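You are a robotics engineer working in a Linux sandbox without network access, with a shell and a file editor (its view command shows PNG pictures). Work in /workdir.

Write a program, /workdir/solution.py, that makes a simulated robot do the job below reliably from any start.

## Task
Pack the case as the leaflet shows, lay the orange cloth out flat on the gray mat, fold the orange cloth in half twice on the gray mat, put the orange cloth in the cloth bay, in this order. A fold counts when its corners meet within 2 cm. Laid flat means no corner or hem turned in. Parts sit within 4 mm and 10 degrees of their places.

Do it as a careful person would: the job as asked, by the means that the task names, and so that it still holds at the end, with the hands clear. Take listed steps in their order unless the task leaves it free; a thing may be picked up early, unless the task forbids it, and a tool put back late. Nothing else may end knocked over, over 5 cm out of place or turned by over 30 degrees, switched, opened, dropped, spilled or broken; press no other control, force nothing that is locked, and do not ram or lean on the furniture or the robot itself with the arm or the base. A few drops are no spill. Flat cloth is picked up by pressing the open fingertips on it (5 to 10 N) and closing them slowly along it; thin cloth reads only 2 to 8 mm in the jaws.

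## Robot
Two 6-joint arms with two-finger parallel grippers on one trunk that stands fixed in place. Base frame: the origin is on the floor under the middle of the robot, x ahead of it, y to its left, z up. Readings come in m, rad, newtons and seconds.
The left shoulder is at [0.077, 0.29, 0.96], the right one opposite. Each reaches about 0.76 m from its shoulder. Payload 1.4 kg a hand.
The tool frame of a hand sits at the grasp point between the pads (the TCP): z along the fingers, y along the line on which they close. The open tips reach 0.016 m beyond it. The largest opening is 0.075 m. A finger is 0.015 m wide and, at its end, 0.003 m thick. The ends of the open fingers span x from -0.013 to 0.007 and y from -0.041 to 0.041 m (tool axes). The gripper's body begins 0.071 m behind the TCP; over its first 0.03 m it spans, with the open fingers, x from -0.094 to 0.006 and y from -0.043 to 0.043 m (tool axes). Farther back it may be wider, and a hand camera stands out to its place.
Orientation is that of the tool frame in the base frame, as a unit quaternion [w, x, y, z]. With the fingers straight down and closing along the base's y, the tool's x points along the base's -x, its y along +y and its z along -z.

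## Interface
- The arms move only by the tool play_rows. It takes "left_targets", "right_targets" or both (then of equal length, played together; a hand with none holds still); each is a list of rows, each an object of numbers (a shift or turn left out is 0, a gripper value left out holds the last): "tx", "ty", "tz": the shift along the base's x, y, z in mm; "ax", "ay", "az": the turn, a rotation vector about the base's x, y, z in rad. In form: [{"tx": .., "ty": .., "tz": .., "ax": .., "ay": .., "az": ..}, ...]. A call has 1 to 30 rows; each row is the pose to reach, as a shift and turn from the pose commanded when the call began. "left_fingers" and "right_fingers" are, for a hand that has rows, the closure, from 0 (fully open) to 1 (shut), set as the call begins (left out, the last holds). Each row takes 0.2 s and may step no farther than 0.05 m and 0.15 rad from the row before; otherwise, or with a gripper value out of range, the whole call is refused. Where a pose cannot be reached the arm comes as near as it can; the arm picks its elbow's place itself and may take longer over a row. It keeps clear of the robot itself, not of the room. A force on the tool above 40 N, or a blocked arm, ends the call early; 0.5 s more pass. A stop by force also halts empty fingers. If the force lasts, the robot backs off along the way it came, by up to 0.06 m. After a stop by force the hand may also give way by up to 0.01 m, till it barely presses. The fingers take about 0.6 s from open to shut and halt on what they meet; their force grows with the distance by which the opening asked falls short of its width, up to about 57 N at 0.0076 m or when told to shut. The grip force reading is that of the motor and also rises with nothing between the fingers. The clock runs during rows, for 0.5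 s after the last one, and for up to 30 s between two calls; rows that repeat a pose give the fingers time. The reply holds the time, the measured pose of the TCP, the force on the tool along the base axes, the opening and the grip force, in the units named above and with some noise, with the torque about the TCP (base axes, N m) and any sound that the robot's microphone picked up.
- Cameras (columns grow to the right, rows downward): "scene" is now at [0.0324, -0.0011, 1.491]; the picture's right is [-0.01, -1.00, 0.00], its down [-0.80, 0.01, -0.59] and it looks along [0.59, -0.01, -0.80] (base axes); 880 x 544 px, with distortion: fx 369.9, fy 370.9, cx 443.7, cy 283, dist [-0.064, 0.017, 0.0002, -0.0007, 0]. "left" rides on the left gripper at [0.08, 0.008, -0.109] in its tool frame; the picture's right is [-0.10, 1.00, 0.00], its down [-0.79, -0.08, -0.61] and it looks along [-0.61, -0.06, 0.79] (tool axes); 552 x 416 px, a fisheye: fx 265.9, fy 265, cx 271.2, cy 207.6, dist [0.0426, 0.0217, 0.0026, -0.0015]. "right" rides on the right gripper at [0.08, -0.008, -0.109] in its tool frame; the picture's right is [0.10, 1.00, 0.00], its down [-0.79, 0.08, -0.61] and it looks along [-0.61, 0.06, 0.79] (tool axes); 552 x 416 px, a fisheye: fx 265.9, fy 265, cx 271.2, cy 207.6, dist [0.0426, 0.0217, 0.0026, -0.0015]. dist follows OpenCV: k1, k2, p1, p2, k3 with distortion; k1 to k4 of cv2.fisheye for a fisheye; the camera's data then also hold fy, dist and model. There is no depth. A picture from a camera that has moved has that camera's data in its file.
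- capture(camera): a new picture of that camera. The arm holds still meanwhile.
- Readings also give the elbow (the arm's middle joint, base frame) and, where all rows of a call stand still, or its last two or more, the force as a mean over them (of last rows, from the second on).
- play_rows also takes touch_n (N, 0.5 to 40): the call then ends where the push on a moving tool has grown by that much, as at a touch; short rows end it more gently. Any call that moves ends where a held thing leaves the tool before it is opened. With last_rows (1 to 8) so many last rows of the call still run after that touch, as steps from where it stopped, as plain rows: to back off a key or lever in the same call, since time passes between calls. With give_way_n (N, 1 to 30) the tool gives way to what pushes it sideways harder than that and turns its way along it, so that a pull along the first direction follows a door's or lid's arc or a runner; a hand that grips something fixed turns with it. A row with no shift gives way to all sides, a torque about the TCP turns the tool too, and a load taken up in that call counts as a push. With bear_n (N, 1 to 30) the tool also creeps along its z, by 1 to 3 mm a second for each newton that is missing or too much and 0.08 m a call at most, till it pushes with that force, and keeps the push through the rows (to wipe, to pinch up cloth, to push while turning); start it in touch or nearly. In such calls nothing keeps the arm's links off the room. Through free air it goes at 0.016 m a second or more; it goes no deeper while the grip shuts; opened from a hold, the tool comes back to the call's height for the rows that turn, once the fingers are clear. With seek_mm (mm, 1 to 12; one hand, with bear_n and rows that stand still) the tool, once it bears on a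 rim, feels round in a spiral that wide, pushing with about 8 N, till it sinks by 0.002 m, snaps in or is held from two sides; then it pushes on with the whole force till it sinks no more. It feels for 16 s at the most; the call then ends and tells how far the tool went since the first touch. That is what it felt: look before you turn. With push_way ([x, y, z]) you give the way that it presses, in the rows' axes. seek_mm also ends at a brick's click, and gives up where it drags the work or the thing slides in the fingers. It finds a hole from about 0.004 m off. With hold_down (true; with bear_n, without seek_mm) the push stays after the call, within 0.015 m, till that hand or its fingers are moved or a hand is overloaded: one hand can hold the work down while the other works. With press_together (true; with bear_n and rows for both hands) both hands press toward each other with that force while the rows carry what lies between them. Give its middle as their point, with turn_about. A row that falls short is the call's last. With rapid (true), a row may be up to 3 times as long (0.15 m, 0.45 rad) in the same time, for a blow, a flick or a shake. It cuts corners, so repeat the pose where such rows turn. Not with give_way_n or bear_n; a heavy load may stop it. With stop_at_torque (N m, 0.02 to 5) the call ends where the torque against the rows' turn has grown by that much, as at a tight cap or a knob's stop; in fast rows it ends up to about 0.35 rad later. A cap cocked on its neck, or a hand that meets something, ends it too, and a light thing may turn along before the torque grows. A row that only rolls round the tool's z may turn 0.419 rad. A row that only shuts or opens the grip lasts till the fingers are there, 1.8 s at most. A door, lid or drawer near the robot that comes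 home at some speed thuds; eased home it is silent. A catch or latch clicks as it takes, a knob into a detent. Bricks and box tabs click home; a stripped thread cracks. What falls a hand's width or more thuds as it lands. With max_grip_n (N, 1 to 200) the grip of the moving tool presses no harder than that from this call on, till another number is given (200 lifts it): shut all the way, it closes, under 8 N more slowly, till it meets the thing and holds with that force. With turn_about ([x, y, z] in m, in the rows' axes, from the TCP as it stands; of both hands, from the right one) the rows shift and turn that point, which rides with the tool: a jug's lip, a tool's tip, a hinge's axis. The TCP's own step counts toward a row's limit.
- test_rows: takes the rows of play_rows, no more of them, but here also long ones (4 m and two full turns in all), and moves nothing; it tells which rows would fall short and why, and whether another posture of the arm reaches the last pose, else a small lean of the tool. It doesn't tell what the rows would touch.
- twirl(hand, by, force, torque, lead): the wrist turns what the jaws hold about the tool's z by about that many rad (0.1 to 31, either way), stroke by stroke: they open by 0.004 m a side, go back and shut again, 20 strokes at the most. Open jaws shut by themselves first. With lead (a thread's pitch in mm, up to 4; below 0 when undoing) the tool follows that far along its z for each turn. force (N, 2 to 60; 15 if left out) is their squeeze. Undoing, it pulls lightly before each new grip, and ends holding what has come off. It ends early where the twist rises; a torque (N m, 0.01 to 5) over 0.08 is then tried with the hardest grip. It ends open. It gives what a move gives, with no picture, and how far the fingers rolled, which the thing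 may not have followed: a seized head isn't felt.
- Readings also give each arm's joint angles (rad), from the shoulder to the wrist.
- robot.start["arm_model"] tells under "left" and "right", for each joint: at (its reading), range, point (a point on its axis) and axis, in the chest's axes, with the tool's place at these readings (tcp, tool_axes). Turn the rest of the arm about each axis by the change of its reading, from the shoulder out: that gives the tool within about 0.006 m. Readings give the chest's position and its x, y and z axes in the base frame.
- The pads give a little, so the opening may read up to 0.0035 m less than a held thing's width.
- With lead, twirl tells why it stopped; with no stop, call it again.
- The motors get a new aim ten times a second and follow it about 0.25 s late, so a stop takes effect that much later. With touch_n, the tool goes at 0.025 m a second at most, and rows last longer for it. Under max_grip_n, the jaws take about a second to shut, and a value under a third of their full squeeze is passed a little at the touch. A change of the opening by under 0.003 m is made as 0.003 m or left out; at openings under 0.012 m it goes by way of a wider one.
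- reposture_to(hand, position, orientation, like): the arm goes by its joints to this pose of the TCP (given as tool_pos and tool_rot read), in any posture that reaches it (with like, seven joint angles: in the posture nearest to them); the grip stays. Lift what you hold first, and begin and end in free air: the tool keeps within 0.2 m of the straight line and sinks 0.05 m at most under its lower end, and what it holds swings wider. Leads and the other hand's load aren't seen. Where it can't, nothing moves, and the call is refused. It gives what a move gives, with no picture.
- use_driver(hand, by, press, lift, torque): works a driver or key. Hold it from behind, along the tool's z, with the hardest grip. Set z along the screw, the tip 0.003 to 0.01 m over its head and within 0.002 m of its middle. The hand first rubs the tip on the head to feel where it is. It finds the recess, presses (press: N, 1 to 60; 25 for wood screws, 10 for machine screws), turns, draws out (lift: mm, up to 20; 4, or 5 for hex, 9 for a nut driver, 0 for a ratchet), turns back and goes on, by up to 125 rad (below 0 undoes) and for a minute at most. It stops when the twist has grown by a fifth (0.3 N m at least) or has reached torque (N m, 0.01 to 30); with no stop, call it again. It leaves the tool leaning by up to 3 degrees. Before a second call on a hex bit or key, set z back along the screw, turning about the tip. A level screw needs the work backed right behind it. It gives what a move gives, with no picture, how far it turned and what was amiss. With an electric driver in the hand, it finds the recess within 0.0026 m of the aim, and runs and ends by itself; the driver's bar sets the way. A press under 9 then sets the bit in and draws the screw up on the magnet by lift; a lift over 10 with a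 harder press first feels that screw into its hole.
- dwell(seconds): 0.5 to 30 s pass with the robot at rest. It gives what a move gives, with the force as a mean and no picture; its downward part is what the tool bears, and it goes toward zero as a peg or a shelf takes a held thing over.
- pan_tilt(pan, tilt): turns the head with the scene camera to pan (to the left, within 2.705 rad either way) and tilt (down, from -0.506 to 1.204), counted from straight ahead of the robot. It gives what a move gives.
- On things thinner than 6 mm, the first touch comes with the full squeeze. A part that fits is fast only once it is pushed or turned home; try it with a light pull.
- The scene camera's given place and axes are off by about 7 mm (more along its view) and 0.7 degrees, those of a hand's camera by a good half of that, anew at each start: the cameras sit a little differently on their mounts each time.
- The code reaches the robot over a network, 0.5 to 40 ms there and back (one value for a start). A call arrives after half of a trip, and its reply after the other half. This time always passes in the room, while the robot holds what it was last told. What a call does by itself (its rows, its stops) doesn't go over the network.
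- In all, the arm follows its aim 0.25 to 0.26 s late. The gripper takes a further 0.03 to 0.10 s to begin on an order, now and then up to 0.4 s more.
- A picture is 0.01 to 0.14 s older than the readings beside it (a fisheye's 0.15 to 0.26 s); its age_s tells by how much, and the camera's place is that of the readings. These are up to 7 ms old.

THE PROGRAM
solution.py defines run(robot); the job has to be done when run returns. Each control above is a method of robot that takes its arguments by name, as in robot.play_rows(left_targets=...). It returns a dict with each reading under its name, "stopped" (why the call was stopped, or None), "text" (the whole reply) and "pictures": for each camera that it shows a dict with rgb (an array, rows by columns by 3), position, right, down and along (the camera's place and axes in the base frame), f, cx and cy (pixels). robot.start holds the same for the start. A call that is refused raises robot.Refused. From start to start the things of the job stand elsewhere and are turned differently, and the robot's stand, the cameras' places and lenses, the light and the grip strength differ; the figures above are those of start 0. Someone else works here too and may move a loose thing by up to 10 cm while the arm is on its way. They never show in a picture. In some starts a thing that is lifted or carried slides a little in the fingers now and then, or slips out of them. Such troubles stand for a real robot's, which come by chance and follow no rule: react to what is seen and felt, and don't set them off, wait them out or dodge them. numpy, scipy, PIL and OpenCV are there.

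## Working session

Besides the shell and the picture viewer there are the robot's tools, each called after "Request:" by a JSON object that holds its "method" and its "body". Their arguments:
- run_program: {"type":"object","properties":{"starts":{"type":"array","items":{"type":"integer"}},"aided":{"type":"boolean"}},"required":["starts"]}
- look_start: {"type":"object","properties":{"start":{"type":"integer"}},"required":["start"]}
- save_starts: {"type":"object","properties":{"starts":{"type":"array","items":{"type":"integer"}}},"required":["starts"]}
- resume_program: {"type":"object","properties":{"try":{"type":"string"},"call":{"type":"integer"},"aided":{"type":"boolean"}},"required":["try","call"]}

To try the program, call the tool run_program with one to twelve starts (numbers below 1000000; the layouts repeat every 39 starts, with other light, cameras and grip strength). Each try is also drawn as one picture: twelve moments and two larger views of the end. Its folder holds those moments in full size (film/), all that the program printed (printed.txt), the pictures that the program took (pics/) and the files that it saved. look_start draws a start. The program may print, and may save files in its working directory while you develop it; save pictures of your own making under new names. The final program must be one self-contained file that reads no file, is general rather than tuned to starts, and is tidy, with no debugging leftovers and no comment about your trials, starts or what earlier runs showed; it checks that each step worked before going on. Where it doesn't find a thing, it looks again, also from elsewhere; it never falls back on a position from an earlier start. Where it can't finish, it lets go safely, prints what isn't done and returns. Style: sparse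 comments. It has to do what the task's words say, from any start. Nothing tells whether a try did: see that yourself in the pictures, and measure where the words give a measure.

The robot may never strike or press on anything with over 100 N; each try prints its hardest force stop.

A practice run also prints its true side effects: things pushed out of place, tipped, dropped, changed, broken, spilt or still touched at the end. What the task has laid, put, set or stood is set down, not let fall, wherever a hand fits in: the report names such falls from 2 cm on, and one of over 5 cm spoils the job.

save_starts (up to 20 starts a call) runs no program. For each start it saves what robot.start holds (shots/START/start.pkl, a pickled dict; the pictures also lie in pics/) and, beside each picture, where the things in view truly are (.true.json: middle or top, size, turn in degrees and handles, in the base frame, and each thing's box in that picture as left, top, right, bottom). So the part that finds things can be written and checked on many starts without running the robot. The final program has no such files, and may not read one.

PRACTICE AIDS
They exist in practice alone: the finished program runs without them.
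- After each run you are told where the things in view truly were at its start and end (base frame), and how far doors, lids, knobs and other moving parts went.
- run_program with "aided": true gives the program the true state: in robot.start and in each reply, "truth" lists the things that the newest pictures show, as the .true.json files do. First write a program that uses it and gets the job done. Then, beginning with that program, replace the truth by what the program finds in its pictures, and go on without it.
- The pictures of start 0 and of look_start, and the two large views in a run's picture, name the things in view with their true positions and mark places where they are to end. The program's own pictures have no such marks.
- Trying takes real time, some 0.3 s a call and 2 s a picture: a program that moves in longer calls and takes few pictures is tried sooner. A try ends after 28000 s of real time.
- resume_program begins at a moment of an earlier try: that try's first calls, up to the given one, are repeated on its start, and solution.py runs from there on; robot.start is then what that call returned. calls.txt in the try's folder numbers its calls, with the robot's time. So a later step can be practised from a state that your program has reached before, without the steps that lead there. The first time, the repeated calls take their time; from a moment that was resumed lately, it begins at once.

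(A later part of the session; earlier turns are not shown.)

Request:
{"method": "run_program", "body": {"starts": [64,65,66,67,68,69,70,71,72,73,74,75], "aided": false}}

```text
start 64: the program ran to its end; ended at 642 s after 384 calls; force stops 0; side effects: none; picture: runs/055_start64/film.png
truly, at the start (base frame, m): splicing block middle [0.272, -0.514, 0.761], turned -84.0 degrees; leader roll middle [0.357, -0.382, 0.757], turned -90.0 degrees; leader roll middle [0.277, -0.382, 0.757], turned -90.0 degrees; splicing roll middle [0.529, -0.564, 0.748], turned 121.0 degrees; head brush middle [0.449, -0.543, 0.775], turned -135.0 degrees; oil bottle middle [0.253, -0.44, 0.786], turned -144.0 degrees; head cleaner bottle middle [0.441, -0.448, 0.787], turned 106.0 degrees; swab tube middle [0.535, -0.444, 0.788], turned -155.0 degrees; orange cloth middle [0.438, 0.186, 0.755], its own corners [[0.419, 0.274, 0.741], [0.448, 0.202, 0.741], [0.51, 0.105, 0.741], [0.345, 0.15, 0.741]], 27% lying open; gray mat top [0.395, 0.09, 0.74], turned -90.0 degrees; cloth bay top [0.458, -0.232, 0.753], turned -90.0 degrees; case board middle [0.395, -0.31, 0.744], turned -90.0 degrees; tape care case middle [0.395, -0.232, 0.774], turned -90.0 degrees
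truly, at the end (base frame, m): splicing block middle [0.276, -0.289, 0.768], turned 90.0 degrees; leader roll middle [0.276, -0.165, 0.779], turned -54.0 degrees; leader roll middle [0.276, -0.165, 0.795], turned -29.0 degrees; splicing roll middle [0.277, -0.224, 0.779], turned -145.0 degrees; head brush middle [0.338, -0.307, 0.788], turned -106.0 degrees; oil bottle middle [0.338, -0.215, 0.79], turned -69.0 degrees; head cleaner bottle middle [0.338, -0.162, 0.791], turned 141.0 degrees; swab tube middle [0.338, -0.264, 0.792], turned -71.0 degrees; orange cloth middle [0.454, -0.229, 0.757], its own corners [[0.389, -0.165, 0.754], [0.396, -0.169, 0.76], [0.392, -0.16, 0.761], [0.389, -0.168, 0.756]], 25% lying open; gray mat top [0.395, 0.09, 0.74], turned -90.0 degrees; cloth bay top [0.458, -0.232, 0.753], turned -90.0 degrees; case board middle [0.395, -0.31, 0.744], turned -90.0 degrees
Trying again: a part was moved
The case is packed and the cloth lies folded in its bay.

start 65: the program ran to its end; ended at 738 s after 457 calls; force stops 0; side effects: none; picture: runs/055_start65/film.png
truly, at the start (base frame, m): splicing block middle [0.332, -0.42, 0.764], turned 86.0 degrees; leader roll middle [0.374, -0.331, 0.757], turned -29.0 degrees; leader roll middle [0.226, -0.343, 0.757], turned -93.0 degrees; splicing roll middle [0.38, -0.512, 0.748], turned 46.0 degrees; head brush middle [0.298, -0.501, 0.775], turned 148.0 degrees; oil bottle middle [0.279, -0.411, 0.786], turned 115.0 degrees; head cleaner bottle middle [0.413, -0.407, 0.787], turned -105.0 degrees; swab tube middle [0.463, -0.516, 0.779], turned -63.0 degrees; orange cloth middle [0.34, 0.251, 0.754], its own corners [[0.338, 0.357, 0.741], [0.358, 0.292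, 0.741], [0.414, 0.142, 0.741], [0.261, 0.253, 0.741]], 30% lying open; gray mat top [0.345, 0.14, 0.74], turned -90.0 degrees; cloth bay top [0.408, -0.182, 0.753], turned -90.0 degrees; tape care case middle [0.345, -0.182, 0.774], turned -90.0 degrees; case board middle [0.345, -0.26, 0.744], turned -90.0 degrees; case leaflet middle [0.682, -0.031, 0.873], turned -92.0 degrees; blue t-shirt middle [0.635, -0.446, 0.775], its own corners (two of the hem, then the upper outer ends) [[0.63, -0.527, 0.742], [0.612, -0.451, 0.741], [0.733, -0.43, 0.741], [0.562, -0.507, 0.743]], the middle of its top edge [0.688, -0.354, 0.742], 17% lying open
truly, at the end (base frame, m): splicing block middle [0.228, -0.24, 0.777], turned -90.0 degrees; leader roll middle [0.227, -0.114, 0.779], turned -15.0 degrees; leader roll middle [0.227, -0.114, 0.795], turned 26.0 degrees; splicing roll middle [0.226, -0.175, 0.779], turned 106.0 degrees; head brush middle [0.289, -0.258, 0.788], turned -168.0 degrees; oil bottle middle [0.289, -0.165, 0.79], turned 175.0 degrees; head cleaner bottle middle [0.289, -0.113, 0.791], turned -90.0 degrees; swab tube middle [0.29, -0.214, 0.792], turned 44.0 degrees; orange cloth middle [0.417, -0.173, 0.757], its own corners [[0.364, -0.106, 0.754], [0.359, -0.118, 0.76], [0.345, -0.105, 0.755], [0.353, -0.106, 0.754]], 27% lying open; gray mat top [0.345, 0.14, 0.74], turned -90.0 degrees; cloth bay top [0.409, -0.182, 0.753], turned -90.0 degrees
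Trying again: the splicing block slipped out
The case is packed and the cloth lies folded in its bay.

start 66: the program ran to its end; ended at 636 s after 379 calls; force stops 1, the hardest at 40 N; side effects: none; picture: runs/055_start66/film.png
truly, at the start (base frame, m): splicing block middle [0.241, -0.544, 0.764], turned 96.0 degrees; leader roll middle [0.195, -0.442, 0.757], turned -101.0 degrees; leader roll middle [0.399, -0.443, 0.757], turned 73.0 degrees; splicing roll middle [0.452, -0.63, 0.748], turned -32.0 degrees; head brush middle [0.398, -0.63, 0.775], turned 9.0 degrees; oil bottle middle [0.307, -0.567, 0.777], turned -60.0 degrees; head cleaner bottle middle [0.367, -0.524, 0.787], turned -35.0 degrees; swab tube middle [0.302, -0.496, 0.788], turned -49.0 degrees; orange cloth middle [0.302, 0.17, 0.756], its own corners [[0.308, 0.279, 0.741], [0.33, 0.205, 0.741], [0.374, 0.064, 0.741], [0.234, 0.177, 0.741]], 28% lying open; gray mat top [0.345, 0.04, 0.74], turned -90.0 degrees; cloth bay top [0.408, -0.282, 0.753], turned -90.0 degrees; tape care case middle [0.345, -0.282, 0.774], turned -90.0 degrees; case board middle [0.345, -0.36, 0.744], turned -90.0 degrees; case leaflet middle [0.68, -0.024, 0.873], turned -98.0 degrees
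truly, at the end (base frame, m): splicing block middle [0.226, -0.341, 0.768], turned 90.0 degrees; leader roll middle [0.225, -0.215, 0.779], turned 18.0 degrees; leader roll middle [0.225, -0.214, 0.795], turned 119.0 degrees; splicing roll middle [0.225, -0.275, 0.779], turned -122.0 degrees; head brush middle [0.288, -0.359, 0.788], turned 9.0 degrees; oil bottle middle [0.288, -0.264, 0.79], turned 13.0 degrees; head cleaner bottle middle [0.288, -0.212, 0.791], turned -24.0 degrees; swab tube middle [0.288, -0.314, 0.792], turned 61.0 degrees; orange cloth middle [0.412, -0.281, 0.757], its own corners [[0.35, -0.219, 0.754], [0.356, -0.223, 0.763], [0.347, -0.209, 0.757], [0.348, -0.219, 0.756]], 25% lying open; gray mat top [0.345, 0.04, 0.74], turned -90.0 degrees; cloth bay top [0.409, -0.282, 0.753], turned -90.0 degrees; case board middle [0.345, -0.36, 0.744], turned -90.0 degrees; tape care case middle [0.345, -0.282, 0.774], turned -90.0 degrees
The case is packed and the cloth lies folded in its bay.

start 67: the program ran to its end; ended at 798 s after 541 calls; force stops 0; side effects: none; picture: runs/055_start67/film.png
truly, at the start (base frame, m): splicing block middle [0.467, -0.464, 0.764], turned 90.0 degrees; leader roll middle [0.536, -0.378, 0.757], turned -6.0 degrees; leader roll middle [0.266, -0.557, 0.748], turned 31.0 degrees; splicing roll middle [0.345, -0.548, 0.748], turned 65.0 degrees; head brush middle [0.428, -0.575, 0.775], turned -177.0 degrees; oil bottle middle [0.481, -0.393, 0.786], turned 180.0 degrees; head cleaner bottle middle [0.487, -0.576, 0.778], turned 102.0 degrees; swab tube middle [0.432, -0.398, 0.788], turned 75.0 degrees; orange cloth middle [0.421, 0.136, 0.755], its own corners [[0.394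, 0.239, 0.741], [0.428, 0.158, 0.741], [0.498, 0.041, 0.741], [0.347, 0.131, 0.741]], 28% lying open; gray mat top [0.395, 0.09, 0.74], turned -90.0 degrees; cloth bay top [0.458, -0.232, 0.753], turned -90.0 degrees; tape care case middle [0.395, -0.232, 0.774], turned -90.0 degrees; case board middle [0.395, -0.31, 0.744], turned -90.0 degrees
truly, at the end (base frame, m): splicing block middle [0.276, -0.29, 0.768], turned 90.0 degrees; leader roll middle [0.276, -0.165, 0.779], turned 70.0 degrees; leader roll middle [0.276, -0.165, 0.795], turned 105.0 degrees; splicing roll middle [0.275, -0.224, 0.779], turned 79.0 degrees; head brush middle [0.338, -0.309, 0.788], turned -178.0 degrees; oil bottle middle [0.338, -0.215, 0.79], turned -153.0 degrees; head cleaner bottle middle [0.338, -0.163, 0.791], turned 178.0 degrees; swab tube middle [0.338, -0.263, 0.792], turned 180.0 degrees; orange cloth middle [0.461, -0.223, 0.757], its own corners [[0.401, -0.159, 0.754], [0.403, -0.164, 0.757], [0.396, -0.152, 0.755], [0.404, -0.157, 0.755]], 26% lying open; gray mat top [0.395, 0.09, 0.74], turned -90.0 degrees; cloth bay top [0.459, -0.232, 0.753], turned -90.0 degrees
Trying again: the splicing block does not go in
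Trying again: the arm fell short
Trying again: the arm fell short
Trying again: the arm fell short
The case is packed and the cloth lies folded in its bay.

start 68: the program ran to its end; ended at 657 s after 392 calls; force stops 0; side effects: none; picture: runs/055_start68/film.png
truly, at the start (base frame, m): splicing block middle [0.205, -0.552, 0.755], turned -131.0 degrees; leader roll middle [0.221, -0.405, 0.757], turned 178.0 degrees; leader roll middle [0.396, -0.559, 0.748], turned 62.0 degrees; splicing roll middle [0.292, -0.438, 0.757], turned -128.0 degrees; head brush middle [0.282, -0.53, 0.775], turned 28.0 degrees; oil bottle middle [0.496, -0.559, 0.777], turned -17.0 degrees; head cleaner bottle middle [0.471, -0.425, 0.787], turned 134.0 degrees; swab tube middle [0.393, -0.44, 0.788], turned -20.0 degrees; orange cloth middle [0.309, 0.142, 0.756], its own corners [[0.295, 0.245, 0.741], [0.309, 0.16, 0.74], [0.37, 0.058, 0.741], [0.231, 0.142, 0.741]], 27% lying open; gray mat top [0.345, 0.09, 0.74], turned -90.0 degrees; cloth bay top [0.408, -0.232, 0.753], turned -90.0 degrees; case board middle [0.345, -0.31, 0.744], turned -90.0 degrees; tape care case middle [0.345, -0.232, 0.774], turned -90.0 degrees; case leaflet middle [0.652, 0.039, 0.873], turned -99.0 degrees
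truly, at the end (base frame, m): splicing block middle [0.226, -0.291, 0.768], turned -90.0 degrees; leader roll middle [0.227, -0.164, 0.779], turned -77.0 degrees; leader roll middle [0.225, -0.165, 0.795], turned 139.0 degrees; splicing roll middle [0.226, -0.225, 0.779], turned -41.0 degrees; head brush middle [0.29, -0.308, 0.788], turned 75.0 degrees; oil bottle middle [0.288, -0.215, 0.79], turned 56.0 degrees; head cleaner bottle middle [0.288, -0.163, 0.791], turned -168.0 degrees; swab tube middle [0.289, -0.263, 0.792], turned 96.0 degrees; orange cloth middle [0.409, -0.221, 0.756], its own corners [[0.349, -0.153, 0.754], [0.345, -0.168, 0.756], [0.341, -0.154, 0.754], [0.351, -0.154, 0.756]], 27% lying open; gray mat top [0.345, 0.09, 0.74], turned -90.0 degrees; cloth bay top [0.408, -0.232, 0.753], turned -90.0 degrees; case board middle [0.345, -0.31, 0.744], turned -90.0 degrees
Trying again: the splicing block is not at its place
The case is packed and the cloth lies folded in its bay.

start 69: the program ran to its end; ended at 2280 s after 1175 calls; force stops 0; side effects: none; picture: runs/055_start69/film.png
truly, at the start (base frame, m): splicing block middle [0.328, -0.368, 0.764], turned -129.0 degrees; leader roll middle [0.344, -0.522, 0.748], turned 108.0 degrees; leader roll middle [0.248, -0.531, 0.748], turned -126.0 degrees; splicing roll middle [0.422, -0.513, 0.748], turned 12.0 degrees; head brush middle [0.488, -0.414, 0.784], turned 11.0 degrees; oil bottle middle [0.534, -0.409, 0.786], turned -9.0 degrees; head cleaner bottle middle [0.491, -0.36, 0.787], turned 100.0 degrees; swab tube middle [0.374, -0.441, 0.788], turned 64.0 degrees; orange cloth middle [0.338, 0.251, 0.755], its own corners [[0.335, 0.365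, 0.741], [0.351, 0.293, 0.741], [0.422, 0.168, 0.747], [0.256, 0.263, 0.741]], 28% lying open; gray mat top [0.395, 0.14, 0.74], turned -90.0 degrees; cloth bay top [0.458, -0.182, 0.753], turned -90.0 degrees; tape care case middle [0.395, -0.182, 0.774], turned -90.0 degrees; case board middle [0.395, -0.26, 0.744], turned -90.0 degrees
truly, at the end (base frame, m): splicing block middle [0.275, -0.24, 0.768], turned -90.0 degrees; leader roll middle [0.275, -0.114, 0.779], turned -146.0 degrees; leader roll middle [0.276, -0.115, 0.795], turned -51.0 degrees; splicing roll middle [0.276, -0.175, 0.779], turned 104.0 degrees; head brush middle [0.339, -0.258, 0.788], turned 101.0 degrees; oil bottle middle [0.338, -0.165, 0.79], turned 39.0 degrees; head cleaner bottle middle [0.338, -0.112, 0.791], turned 154.0 degrees; swab tube middle [0.338, -0.214, 0.792], turned 172.0 degrees; orange cloth middle [0.313, 0.092, 0.744], its own corners [[0.209, 0.224, 0.741], [0.217, -0.022, 0.742], [0.436, -0.02, 0.749], [0.438, 0.217, 0.747]], 84% lying open; gray mat top [0.395, 0.14, 0.74], turned -90.0 degrees; cloth bay top [0.458, -0.182, 0.753], turned -90.0 degrees; tape care case middle [0.395, -0.182, 0.774], turned -90.0 degrees; case board middle [0.395, -0.26, 0.744], turned -90.0 degrees; case leaflet middle [0.713, -0.08, 0.873], turned -86.0 degrees
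The fold is not true; starting over.
Trying again: the arm fell short
Stopped: the cloth is not folded and stowed. Not done: the cloth.

start 70: the program ran to its end; ended at 1622 s after 889 calls; force stops 0; side effects: none; picture: runs/055_start70/film.png
truly, at the start (base frame, m): splicing block middle [0.329, -0.454, 0.764], turned -162.0 degrees; leader roll middle [0.483, -0.611, 0.748], turned -159.0 degrees; leader roll middle [0.354, -0.624, 0.748], turned 83.0 degrees; splicing roll middle [0.249, -0.475, 0.757], turned 120.0 degrees; head brush middle [0.344, -0.568, 0.775], turned 106.0 degrees; oil bottle middle [0.548, -0.607, 0.777], turned -173.0 degrees; head cleaner bottle middle [0.496, -0.449, 0.787], turned 163.0 degrees; swab tube middle [0.492, -0.537, 0.788], turned -17.0 degrees; orange cloth middle [0.424, 0.144, 0.753], its own corners [[0.421, 0.253, 0.744], [0.437, 0.176, 0.74], [0.516, 0.043, 0.743], [0.369, 0.176, 0.742]], 28% lying open; gray mat top [0.395, 0.04, 0.74], turned -90.0 degrees; cloth bay top [0.458, -0.282, 0.753], turned -90.0 degrees; case board middle [0.395, -0.36, 0.744], turned -90.0 degrees; tape care case middle [0.395, -0.282, 0.774], turned -90.0 degrees
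truly, at the end (base frame, m): splicing block middle [0.275, -0.34, 0.768], turned 90.0 degrees; leader roll middle [0.275, -0.215, 0.779], turned 66.0 degrees; leader roll middle [0.275, -0.214, 0.795], turned 137.0 degrees; splicing roll middle [0.276, -0.275, 0.779], turned 90.0 degrees; head brush middle [0.338, -0.358, 0.788], turned 153.0 degrees; oil bottle middle [0.338, -0.265, 0.79], turned -128.0 degrees; head cleaner bottle middle [0.338, -0.213, 0.791], turned -137.0 degrees; swab tube middle [0.338, -0.314, 0.792], turned 84.0 degrees; orange cloth middle [0.463, -0.273, 0.757], its own corners [[0.41, -0.202, 0.755], [0.418, -0.208, 0.76], [0.407, -0.2, 0.763], [0.41, -0.203, 0.761]], 26% lying open; gray mat top [0.395, 0.04, 0.74], turned -90.0 degrees; cloth bay top [0.458, -0.282, 0.753], turned -90.0 degrees; case board middle [0.395, -0.36, 0.744], turned -90.0 degrees; tape care case middle [0.395, -0.282, 0.774], turned -90.0 degrees
The case is packed and the cloth lies folded in its bay.

start 71: the program ran to its end; ended at 1599 s after 999 calls; force stops 0; side effects: none; picture: runs/055_start71/film.png
truly, at the start (base frame, m): splicing block middle [0.494, -0.504, 0.764], turned 176.0 degrees; leader roll middle [0.37, -0.475, 0.757], turned 43.0 degrees; leader roll middle [0.19, -0.491, 0.757], turned 1.0 degrees; splicing roll middle [0.448, -0.565, 0.748], turned 6.0 degrees; head brush middle [0.271, -0.521, 0.784], turned -119.0 degrees; oil bottle middle [0.382, -0.541, 0.786], turned 77.0 degrees; head cleaner bottle middle [0.438, -0.629, 0.778], turned -44.0 degrees; swab tube middle [0.216, -0.6, 0.755], turned -180.0 degrees; orange cloth middle [0.386, 0.095, 0.754], its own corners [[0.378, 0.211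, 0.743], [0.392, 0.123, 0.741], [0.432, 0.015, 0.742], [0.478, 0.106, 0.742]], 30% lying open; gray mat top [0.345, 0.04, 0.74], turned -90.0 degrees; cloth bay top [0.408, -0.282, 0.753], turned -90.0 degrees; case board middle [0.345, -0.36, 0.744], turned -90.0 degrees; tape care case middle [0.345, -0.282, 0.774], turned -90.0 degrees
truly, at the end (base frame, m): splicing block middle [0.225, -0.341, 0.768], turned 90.0 degrees; leader roll middle [0.226, -0.216, 0.779], turned 43.0 degrees; leader roll middle [0.227, -0.216, 0.795], turned 122.0 degrees; splicing roll middle [0.226, -0.275, 0.779], turned -101.0 degrees; head brush middle [0.289, -0.359, 0.788], turned -125.0 degrees; oil bottle middle [0.288, -0.266, 0.79], turned 123.0 degrees; head cleaner bottle middle [0.288, -0.214, 0.791], turned 45.0 degrees; swab tube middle [0.288, -0.314, 0.792], turned 42.0 degrees; orange cloth middle [0.413, -0.278, 0.758], its own corners [[0.345, -0.208, 0.757], [0.358, -0.228, 0.769], [0.374, -0.208, 0.761], [0.359, -0.216, 0.756]], 26% lying open; gray mat top [0.345, 0.04, 0.74], turned -90.0 degrees; cloth bay top [0.409, -0.283, 0.753], turned -90.0 degrees; case board middle [0.345, -0.36, 0.744], turned -90.0 degrees; tape care case middle [0.345, -0.283, 0.774], turned -90.0 degrees
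Trying again: the splicing block slipped out
Trying again: the splicing block slipped out
Trying again: the splicing block does not go in
Trying again: the head brush does not go in
Trying again: the head brush does not go in
Trying again: a part was moved
Trying again: a part was moved
The case is packed and the cloth lies folded in its bay.

start 72: the program ran to its end; ended at 957 s after 389 calls; force stops 0; side effects: none; picture: runs/055_start72/film.png
truly, at the start (base frame, m): splicing block middle [0.289, -0.465, 0.751], turned -8.0 degrees; leader roll middle [0.307, -0.332, 0.757], turned -90.0 degrees; leader roll middle [0.227, -0.332, 0.757], turned -90.0 degrees; splicing roll middle [0.277, -0.525, 0.748], turned 130.0 degrees; head brush middle [0.337, -0.501, 0.775], turned -47.0 degrees; oil bottle middle [0.334, -0.406, 0.786], turned 78.0 degrees; head cleaner bottle middle [0.459, -0.37, 0.787], turned 124.0 degrees; swab tube middle [0.478, -0.501, 0.779], turned -132.0 degrees; orange cloth middle [0.319, 0.226, 0.754], its own corners [[0.321, 0.34, 0.741], [0.332, 0.266, 0.741], [0.402, 0.136, 0.741], [0.24, 0.218, 0.741]], 30% lying open; gray mat top [0.345, 0.14, 0.74], turned -90.0 degrees; cloth bay top [0.408, -0.182, 0.753], turned -90.0 degrees; case board middle [0.345, -0.26, 0.744], turned -90.0 degrees; tape care case middle [0.345, -0.182, 0.774], turned -90.0 degrees; case leaflet middle [0.664, 0.015, 0.873], turned -89.0 degrees; blue t-shirt middle [0.635, -0.446, 0.775], its own corners (two of the hem, then the upper outer ends) [[0.63, -0.527, 0.742], [0.612, -0.451, 0.741], [0.733, -0.43, 0.741], [0.562, -0.507, 0.743]], the middle of its top edge [0.688, -0.354, 0.742], 17% lying open
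truly, at the end (base frame, m): splicing block middle [0.382, -0.173, 0.764], turned -60.0 degrees; leader roll middle [0.225, -0.115, 0.779], turned -85.0 degrees; leader roll middle [0.227, -0.332, 0.757], turned -90.0 degrees; splicing roll middle [0.225, -0.174, 0.779], turned -128.0 degrees; head brush middle [0.337, -0.501, 0.775], turned -47.0 degrees; head cleaner bottle middle [0.459, -0.37, 0.787], turned 124.0 degrees; orange cloth middle [0.319, 0.226, 0.754], its own corners [[0.321, 0.34, 0.741], [0.332, 0.266, 0.741], [0.402, 0.136, 0.741], [0.24, 0.218, 0.741]], 30% lying open; gray mat top [0.345, 0.14, 0.74], turned -90.0 degrees; cloth bay top [0.408, -0.182, 0.753], turned -90.0 degrees; tape care case middle [0.345, -0.182, 0.774], turned -90.0 degrees; case board middle [0.345, -0.26, 0.744], turned -90.0 degrees; case leaflet middle [0.664, 0.015, 0.873], turned -89.0 degrees; blue t-shirt middle [0.635, -0.446, 0.775], its own corners (two of the hem, then the upper outer ends) [[0.63, -0.527, 0.742], [0.612, -0.451, 0.741], [0.733, -0.43, 0.741], [0.562, -0.507, 0.743]], the middle of its top edge [0.688, -0.354, 0.742], 17% lying open
Trying again: a part was moved
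Trying again: the splicing block is not where it was seen
Trying again: the splicing block is not where it was seen
Trying again: a part was moved
Trying again: a part was moved
Trying again: the splicing block is not where it was seen
Trying again: the splicing block is not where it was seen
Trying again: the splicing block is not where it was seen
Trying again: a part was moved
Trying again: the splicing block is not where it was seen
Trying again: the splicing block is not where it was seen
Stopped: the splicing block is not packed. Not done: the splicing block, the oil bottle, the head brush, the green leader roll, the swab tube, the cleaner bottle, the cloth.

start 73: the program ran to its end; ended at 717 s after 453 calls; force stops 0; side effects: none; picture: runs/055_start73/film.png
truly, at the start (base frame, m): splicing block middle [0.247, -0.453, 0.764], turned -20.0 degrees; leader roll middle [0.357, -0.382, 0.757], turned -90.0 degrees; leader roll middle [0.277, -0.382, 0.757], turned -90.0 degrees; splicing roll middle [0.455, -0.549, 0.748], turned 53.0 degrees; head brush middle [0.488, -0.375, 0.784], turned -180.0 degrees; oil bottle middle [0.498, -0.468, 0.786], turned -62.0 degrees; head cleaner bottle middle [0.37, -0.484, 0.787], turned 62.0 degrees; swab tube middle [0.349, -0.55, 0.779], turned 126.0 degrees; orange cloth middle [0.368, 0.132, 0.756], its own corners [[0.347, 0.232, 0.741], [0.365, 0.144, 0.74], [0.442, 0.051, 0.741], [0.295, 0.105, 0.74]], 24% lying open; gray mat top [0.395, 0.09, 0.74], turned -90.0 degrees; cloth bay top [0.458, -0.232, 0.753], turned -90.0 degrees; case board middle [0.395, -0.31, 0.744], turned -90.0 degrees; tape care case middle [0.395, -0.232, 0.774], turned -90.0 degrees
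truly, at the end (base frame, m): splicing block middle [0.276, -0.291, 0.768], turned 90.0 degrees; leader roll middle [0.275, -0.165, 0.779], turned -23.0 degrees; leader roll middle [0.276, -0.165, 0.795], turned -25.0 degrees; splicing roll middle [0.276, -0.224, 0.779], turned 151.0 degrees; head brush middle [0.338, -0.309, 0.788], turned -164.0 degrees; oil bottle middle [0.338, -0.214, 0.79], turned -33.0 degrees; head cleaner bottle middle [0.338, -0.162, 0.791], turned 141.0 degrees; swab tube middle [0.339, -0.264, 0.792], turned -95.0 degrees; orange cloth middle [0.466, -0.222, 0.757], its own corners [[0.415, -0.164, 0.754], [0.396, -0.165, 0.757], [0.397, -0.15, 0.76], [0.399, -0.17, 0.753]], 28% lying open; gray mat top [0.395, 0.09, 0.74], turned -90.0 degrees; cloth bay top [0.459, -0.232, 0.753], turned -90.0 degrees; case board middle [0.395, -0.31, 0.744], turned -90.0 degrees
Trying again: a part was moved
The case is packed and the cloth lies folded in its bay.

start 74: the program ran to its end; ended at 1667 s after 944 calls; force stops 0; side effects: none; picture: runs/055_start74/film.png
truly, at the start (base frame, m): splicing block middle [0.459, -0.424, 0.764], turned -54.0 degrees; leader roll middle [0.365, -0.576, 0.748], turned -30.0 degrees; leader roll middle [0.291, -0.551, 0.748], turned 4.0 degrees; splicing roll middle [0.246, -0.44, 0.757], turned -20.0 degrees; head brush middle [0.412, -0.542, 0.75], turned 1.0 degrees; oil bottle middle [0.516, -0.422, 0.786], turned 9.0 degrees; head cleaner bottle middle [0.372, -0.403, 0.787], turned -74.0 degrees; swab tube middle [0.535, -0.558, 0.779], turned -32.0 degrees; orange cloth middle [0.346, 0.196, 0.755], its own corners [[0.345, 0.312, 0.743], [0.368, 0.236, 0.741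], [0.418, 0.099, 0.743], [0.278, 0.21, 0.741]], 28% lying open; gray mat top [0.395, 0.09, 0.74], turned -90.0 degrees; cloth bay top [0.458, -0.232, 0.753], turned -90.0 degrees; tape care case middle [0.395, -0.232, 0.774], turned -90.0 degrees; case board middle [0.395, -0.31, 0.744], turned -90.0 degrees
truly, at the end (base frame, m): splicing block middle [0.277, -0.29, 0.768], turned 90.0 degrees; leader roll middle [0.276, -0.165, 0.779], turned 29.0 degrees; leader roll middle [0.276, -0.165, 0.795], turned 77.0 degrees; splicing roll middle [0.276, -0.225, 0.779], turned 40.0 degrees; head brush middle [0.338, -0.308, 0.788], turned -9.0 degrees; oil bottle middle [0.338, -0.215, 0.79], turned 41.0 degrees; head cleaner bottle middle [0.339, -0.163, 0.791], turned -7.0 degrees; swab tube middle [0.339, -0.264, 0.792], turned 78.0 degrees; orange cloth middle [0.461, -0.231, 0.757], its own corners [[0.397, -0.167, 0.754], [0.398, -0.173, 0.767], [0.402, -0.163, 0.761], [0.406, -0.186, 0.756]], 25% lying open; gray mat top [0.395, 0.09, 0.74], turned -90.0 degrees; cloth bay top [0.459, -0.232, 0.753], turned -90.0 degrees; case board middle [0.395, -0.31, 0.744], turned -90.0 degrees
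The fold is not true; starting over.
The fold is not true; starting over.
The case is packed and the cloth lies folded in its bay.

start 75: the program ran to its end; ended at 2445 s after 1343 calls; force stops 1, the hardest at 40 N; side effects: none; picture: runs/055_start75/film.png
truly, at the start (base frame, m): splicing block middle [0.222, -0.617, 0.755], turned -83.0 degrees; leader roll middle [0.307, -0.432, 0.757], turned -90.0 degrees; leader roll middle [0.399, -0.629, 0.748], turned -75.0 degrees; splicing roll middle [0.381, -0.498, 0.757], turned -62.0 degrees; head brush middle [0.239, -0.495, 0.784], turned 70.0 degrees; oil bottle middle [0.461, -0.476, 0.786], turned -167.0 degrees; head cleaner bottle middle [0.461, -0.428, 0.787], turned -90.0 degrees; swab tube middle [0.453, -0.593, 0.755], turned 3.0 degrees; orange cloth middle [0.301, 0.116, 0.756], its own corners [[0.278, 0.211, 0.741], [0.311, 0.139, 0.741], [0.381, 0.046, 0.741], [0.208, 0.057, 0.741]], 28% lying open; gray mat top [0.345, 0.04, 0.74], turned -90.0 degrees; cloth bay top [0.408, -0.282, 0.753], turned -90.0 degrees; case board middle [0.345, -0.36, 0.744], turned -90.0 degrees; tape care case middle [0.345, -0.282, 0.774], turned -90.0 degrees; case leaflet middle [0.685, -0.045, 0.873], turned -97.0 degrees
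truly, at the end (base frame, m): splicing block middle [0.224, -0.34, 0.768], turned -90.0 degrees; leader roll middle [0.225, -0.214, 0.779], turned -20.0 degrees; leader roll middle [0.225, -0.214, 0.795], turned -71.0 degrees; splicing roll middle [0.224, -0.275, 0.779], turned -32.0 degrees; head brush middle [0.288, -0.359, 0.788], turned 101.0 degrees; oil bottle middle [0.287, -0.265, 0.79], turned -77.0 degrees; head cleaner bottle middle [0.287, -0.212, 0.791], turned -33.0 degrees; swab tube middle [0.287, -0.313, 0.792], turned -123.0 degrees; orange cloth middle [0.347, 0.073, 0.743], its own corners [[0.228, -0.053, 0.741], [0.463, -0.058, 0.76], [0.468, 0.201, 0.741], [0.234, 0.195, 0.74]], 92% lying open; gray mat top [0.345, 0.04, 0.74], turned -90.0 degrees; cloth bay top [0.408, -0.282, 0.753], turned -90.0 degrees; tape care case middle [0.344, -0.282, 0.774], turned -90.0 degrees; case board middle [0.345, -0.36, 0.744], turned -90.0 degrees; case leaflet middle [0.685, -0.045, 0.873], turned -97.0 degrees
Trying again: the head brush does not go in
The fold is not true; starting over.
Trying again: the cloth was not pinched
Trying again: the cloth was not pinched
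The fold is not true; starting over.
Stopped: the cloth is not folded and stowed. Not done: the cloth.
```

```bash
cd /workdir && ls runs/055_start65 && ls runs/055_start65/pics | wc -l && head -5 runs/055_start65/calls.txt | cut -c1-300 && wc -l src/*.py && nproc
```

```text
calls.txt
film
film.png
pics
printed.txt
solution.py
270
1 1.3 s play_rows
2 5.5 s play_rows
3 6.7 s pan_tilt
4 6.7 s capture
5 12.8 s play_rows
   249 src/a_geom.py
   268 src/b_edges.py
   420 src/c_arm.py
   131 src/d_parts.py
   168 src/e_find.py
   157 src/f_plan.py
   429 src/g_pack.py
   193 src/h_pinch.py
   163 src/i_outline.py
   253 src/j_cloth.py
   261 src/k_spread.py
   238 src/l_fold.py
    24 src/m_main.py
  2954 total
2
```

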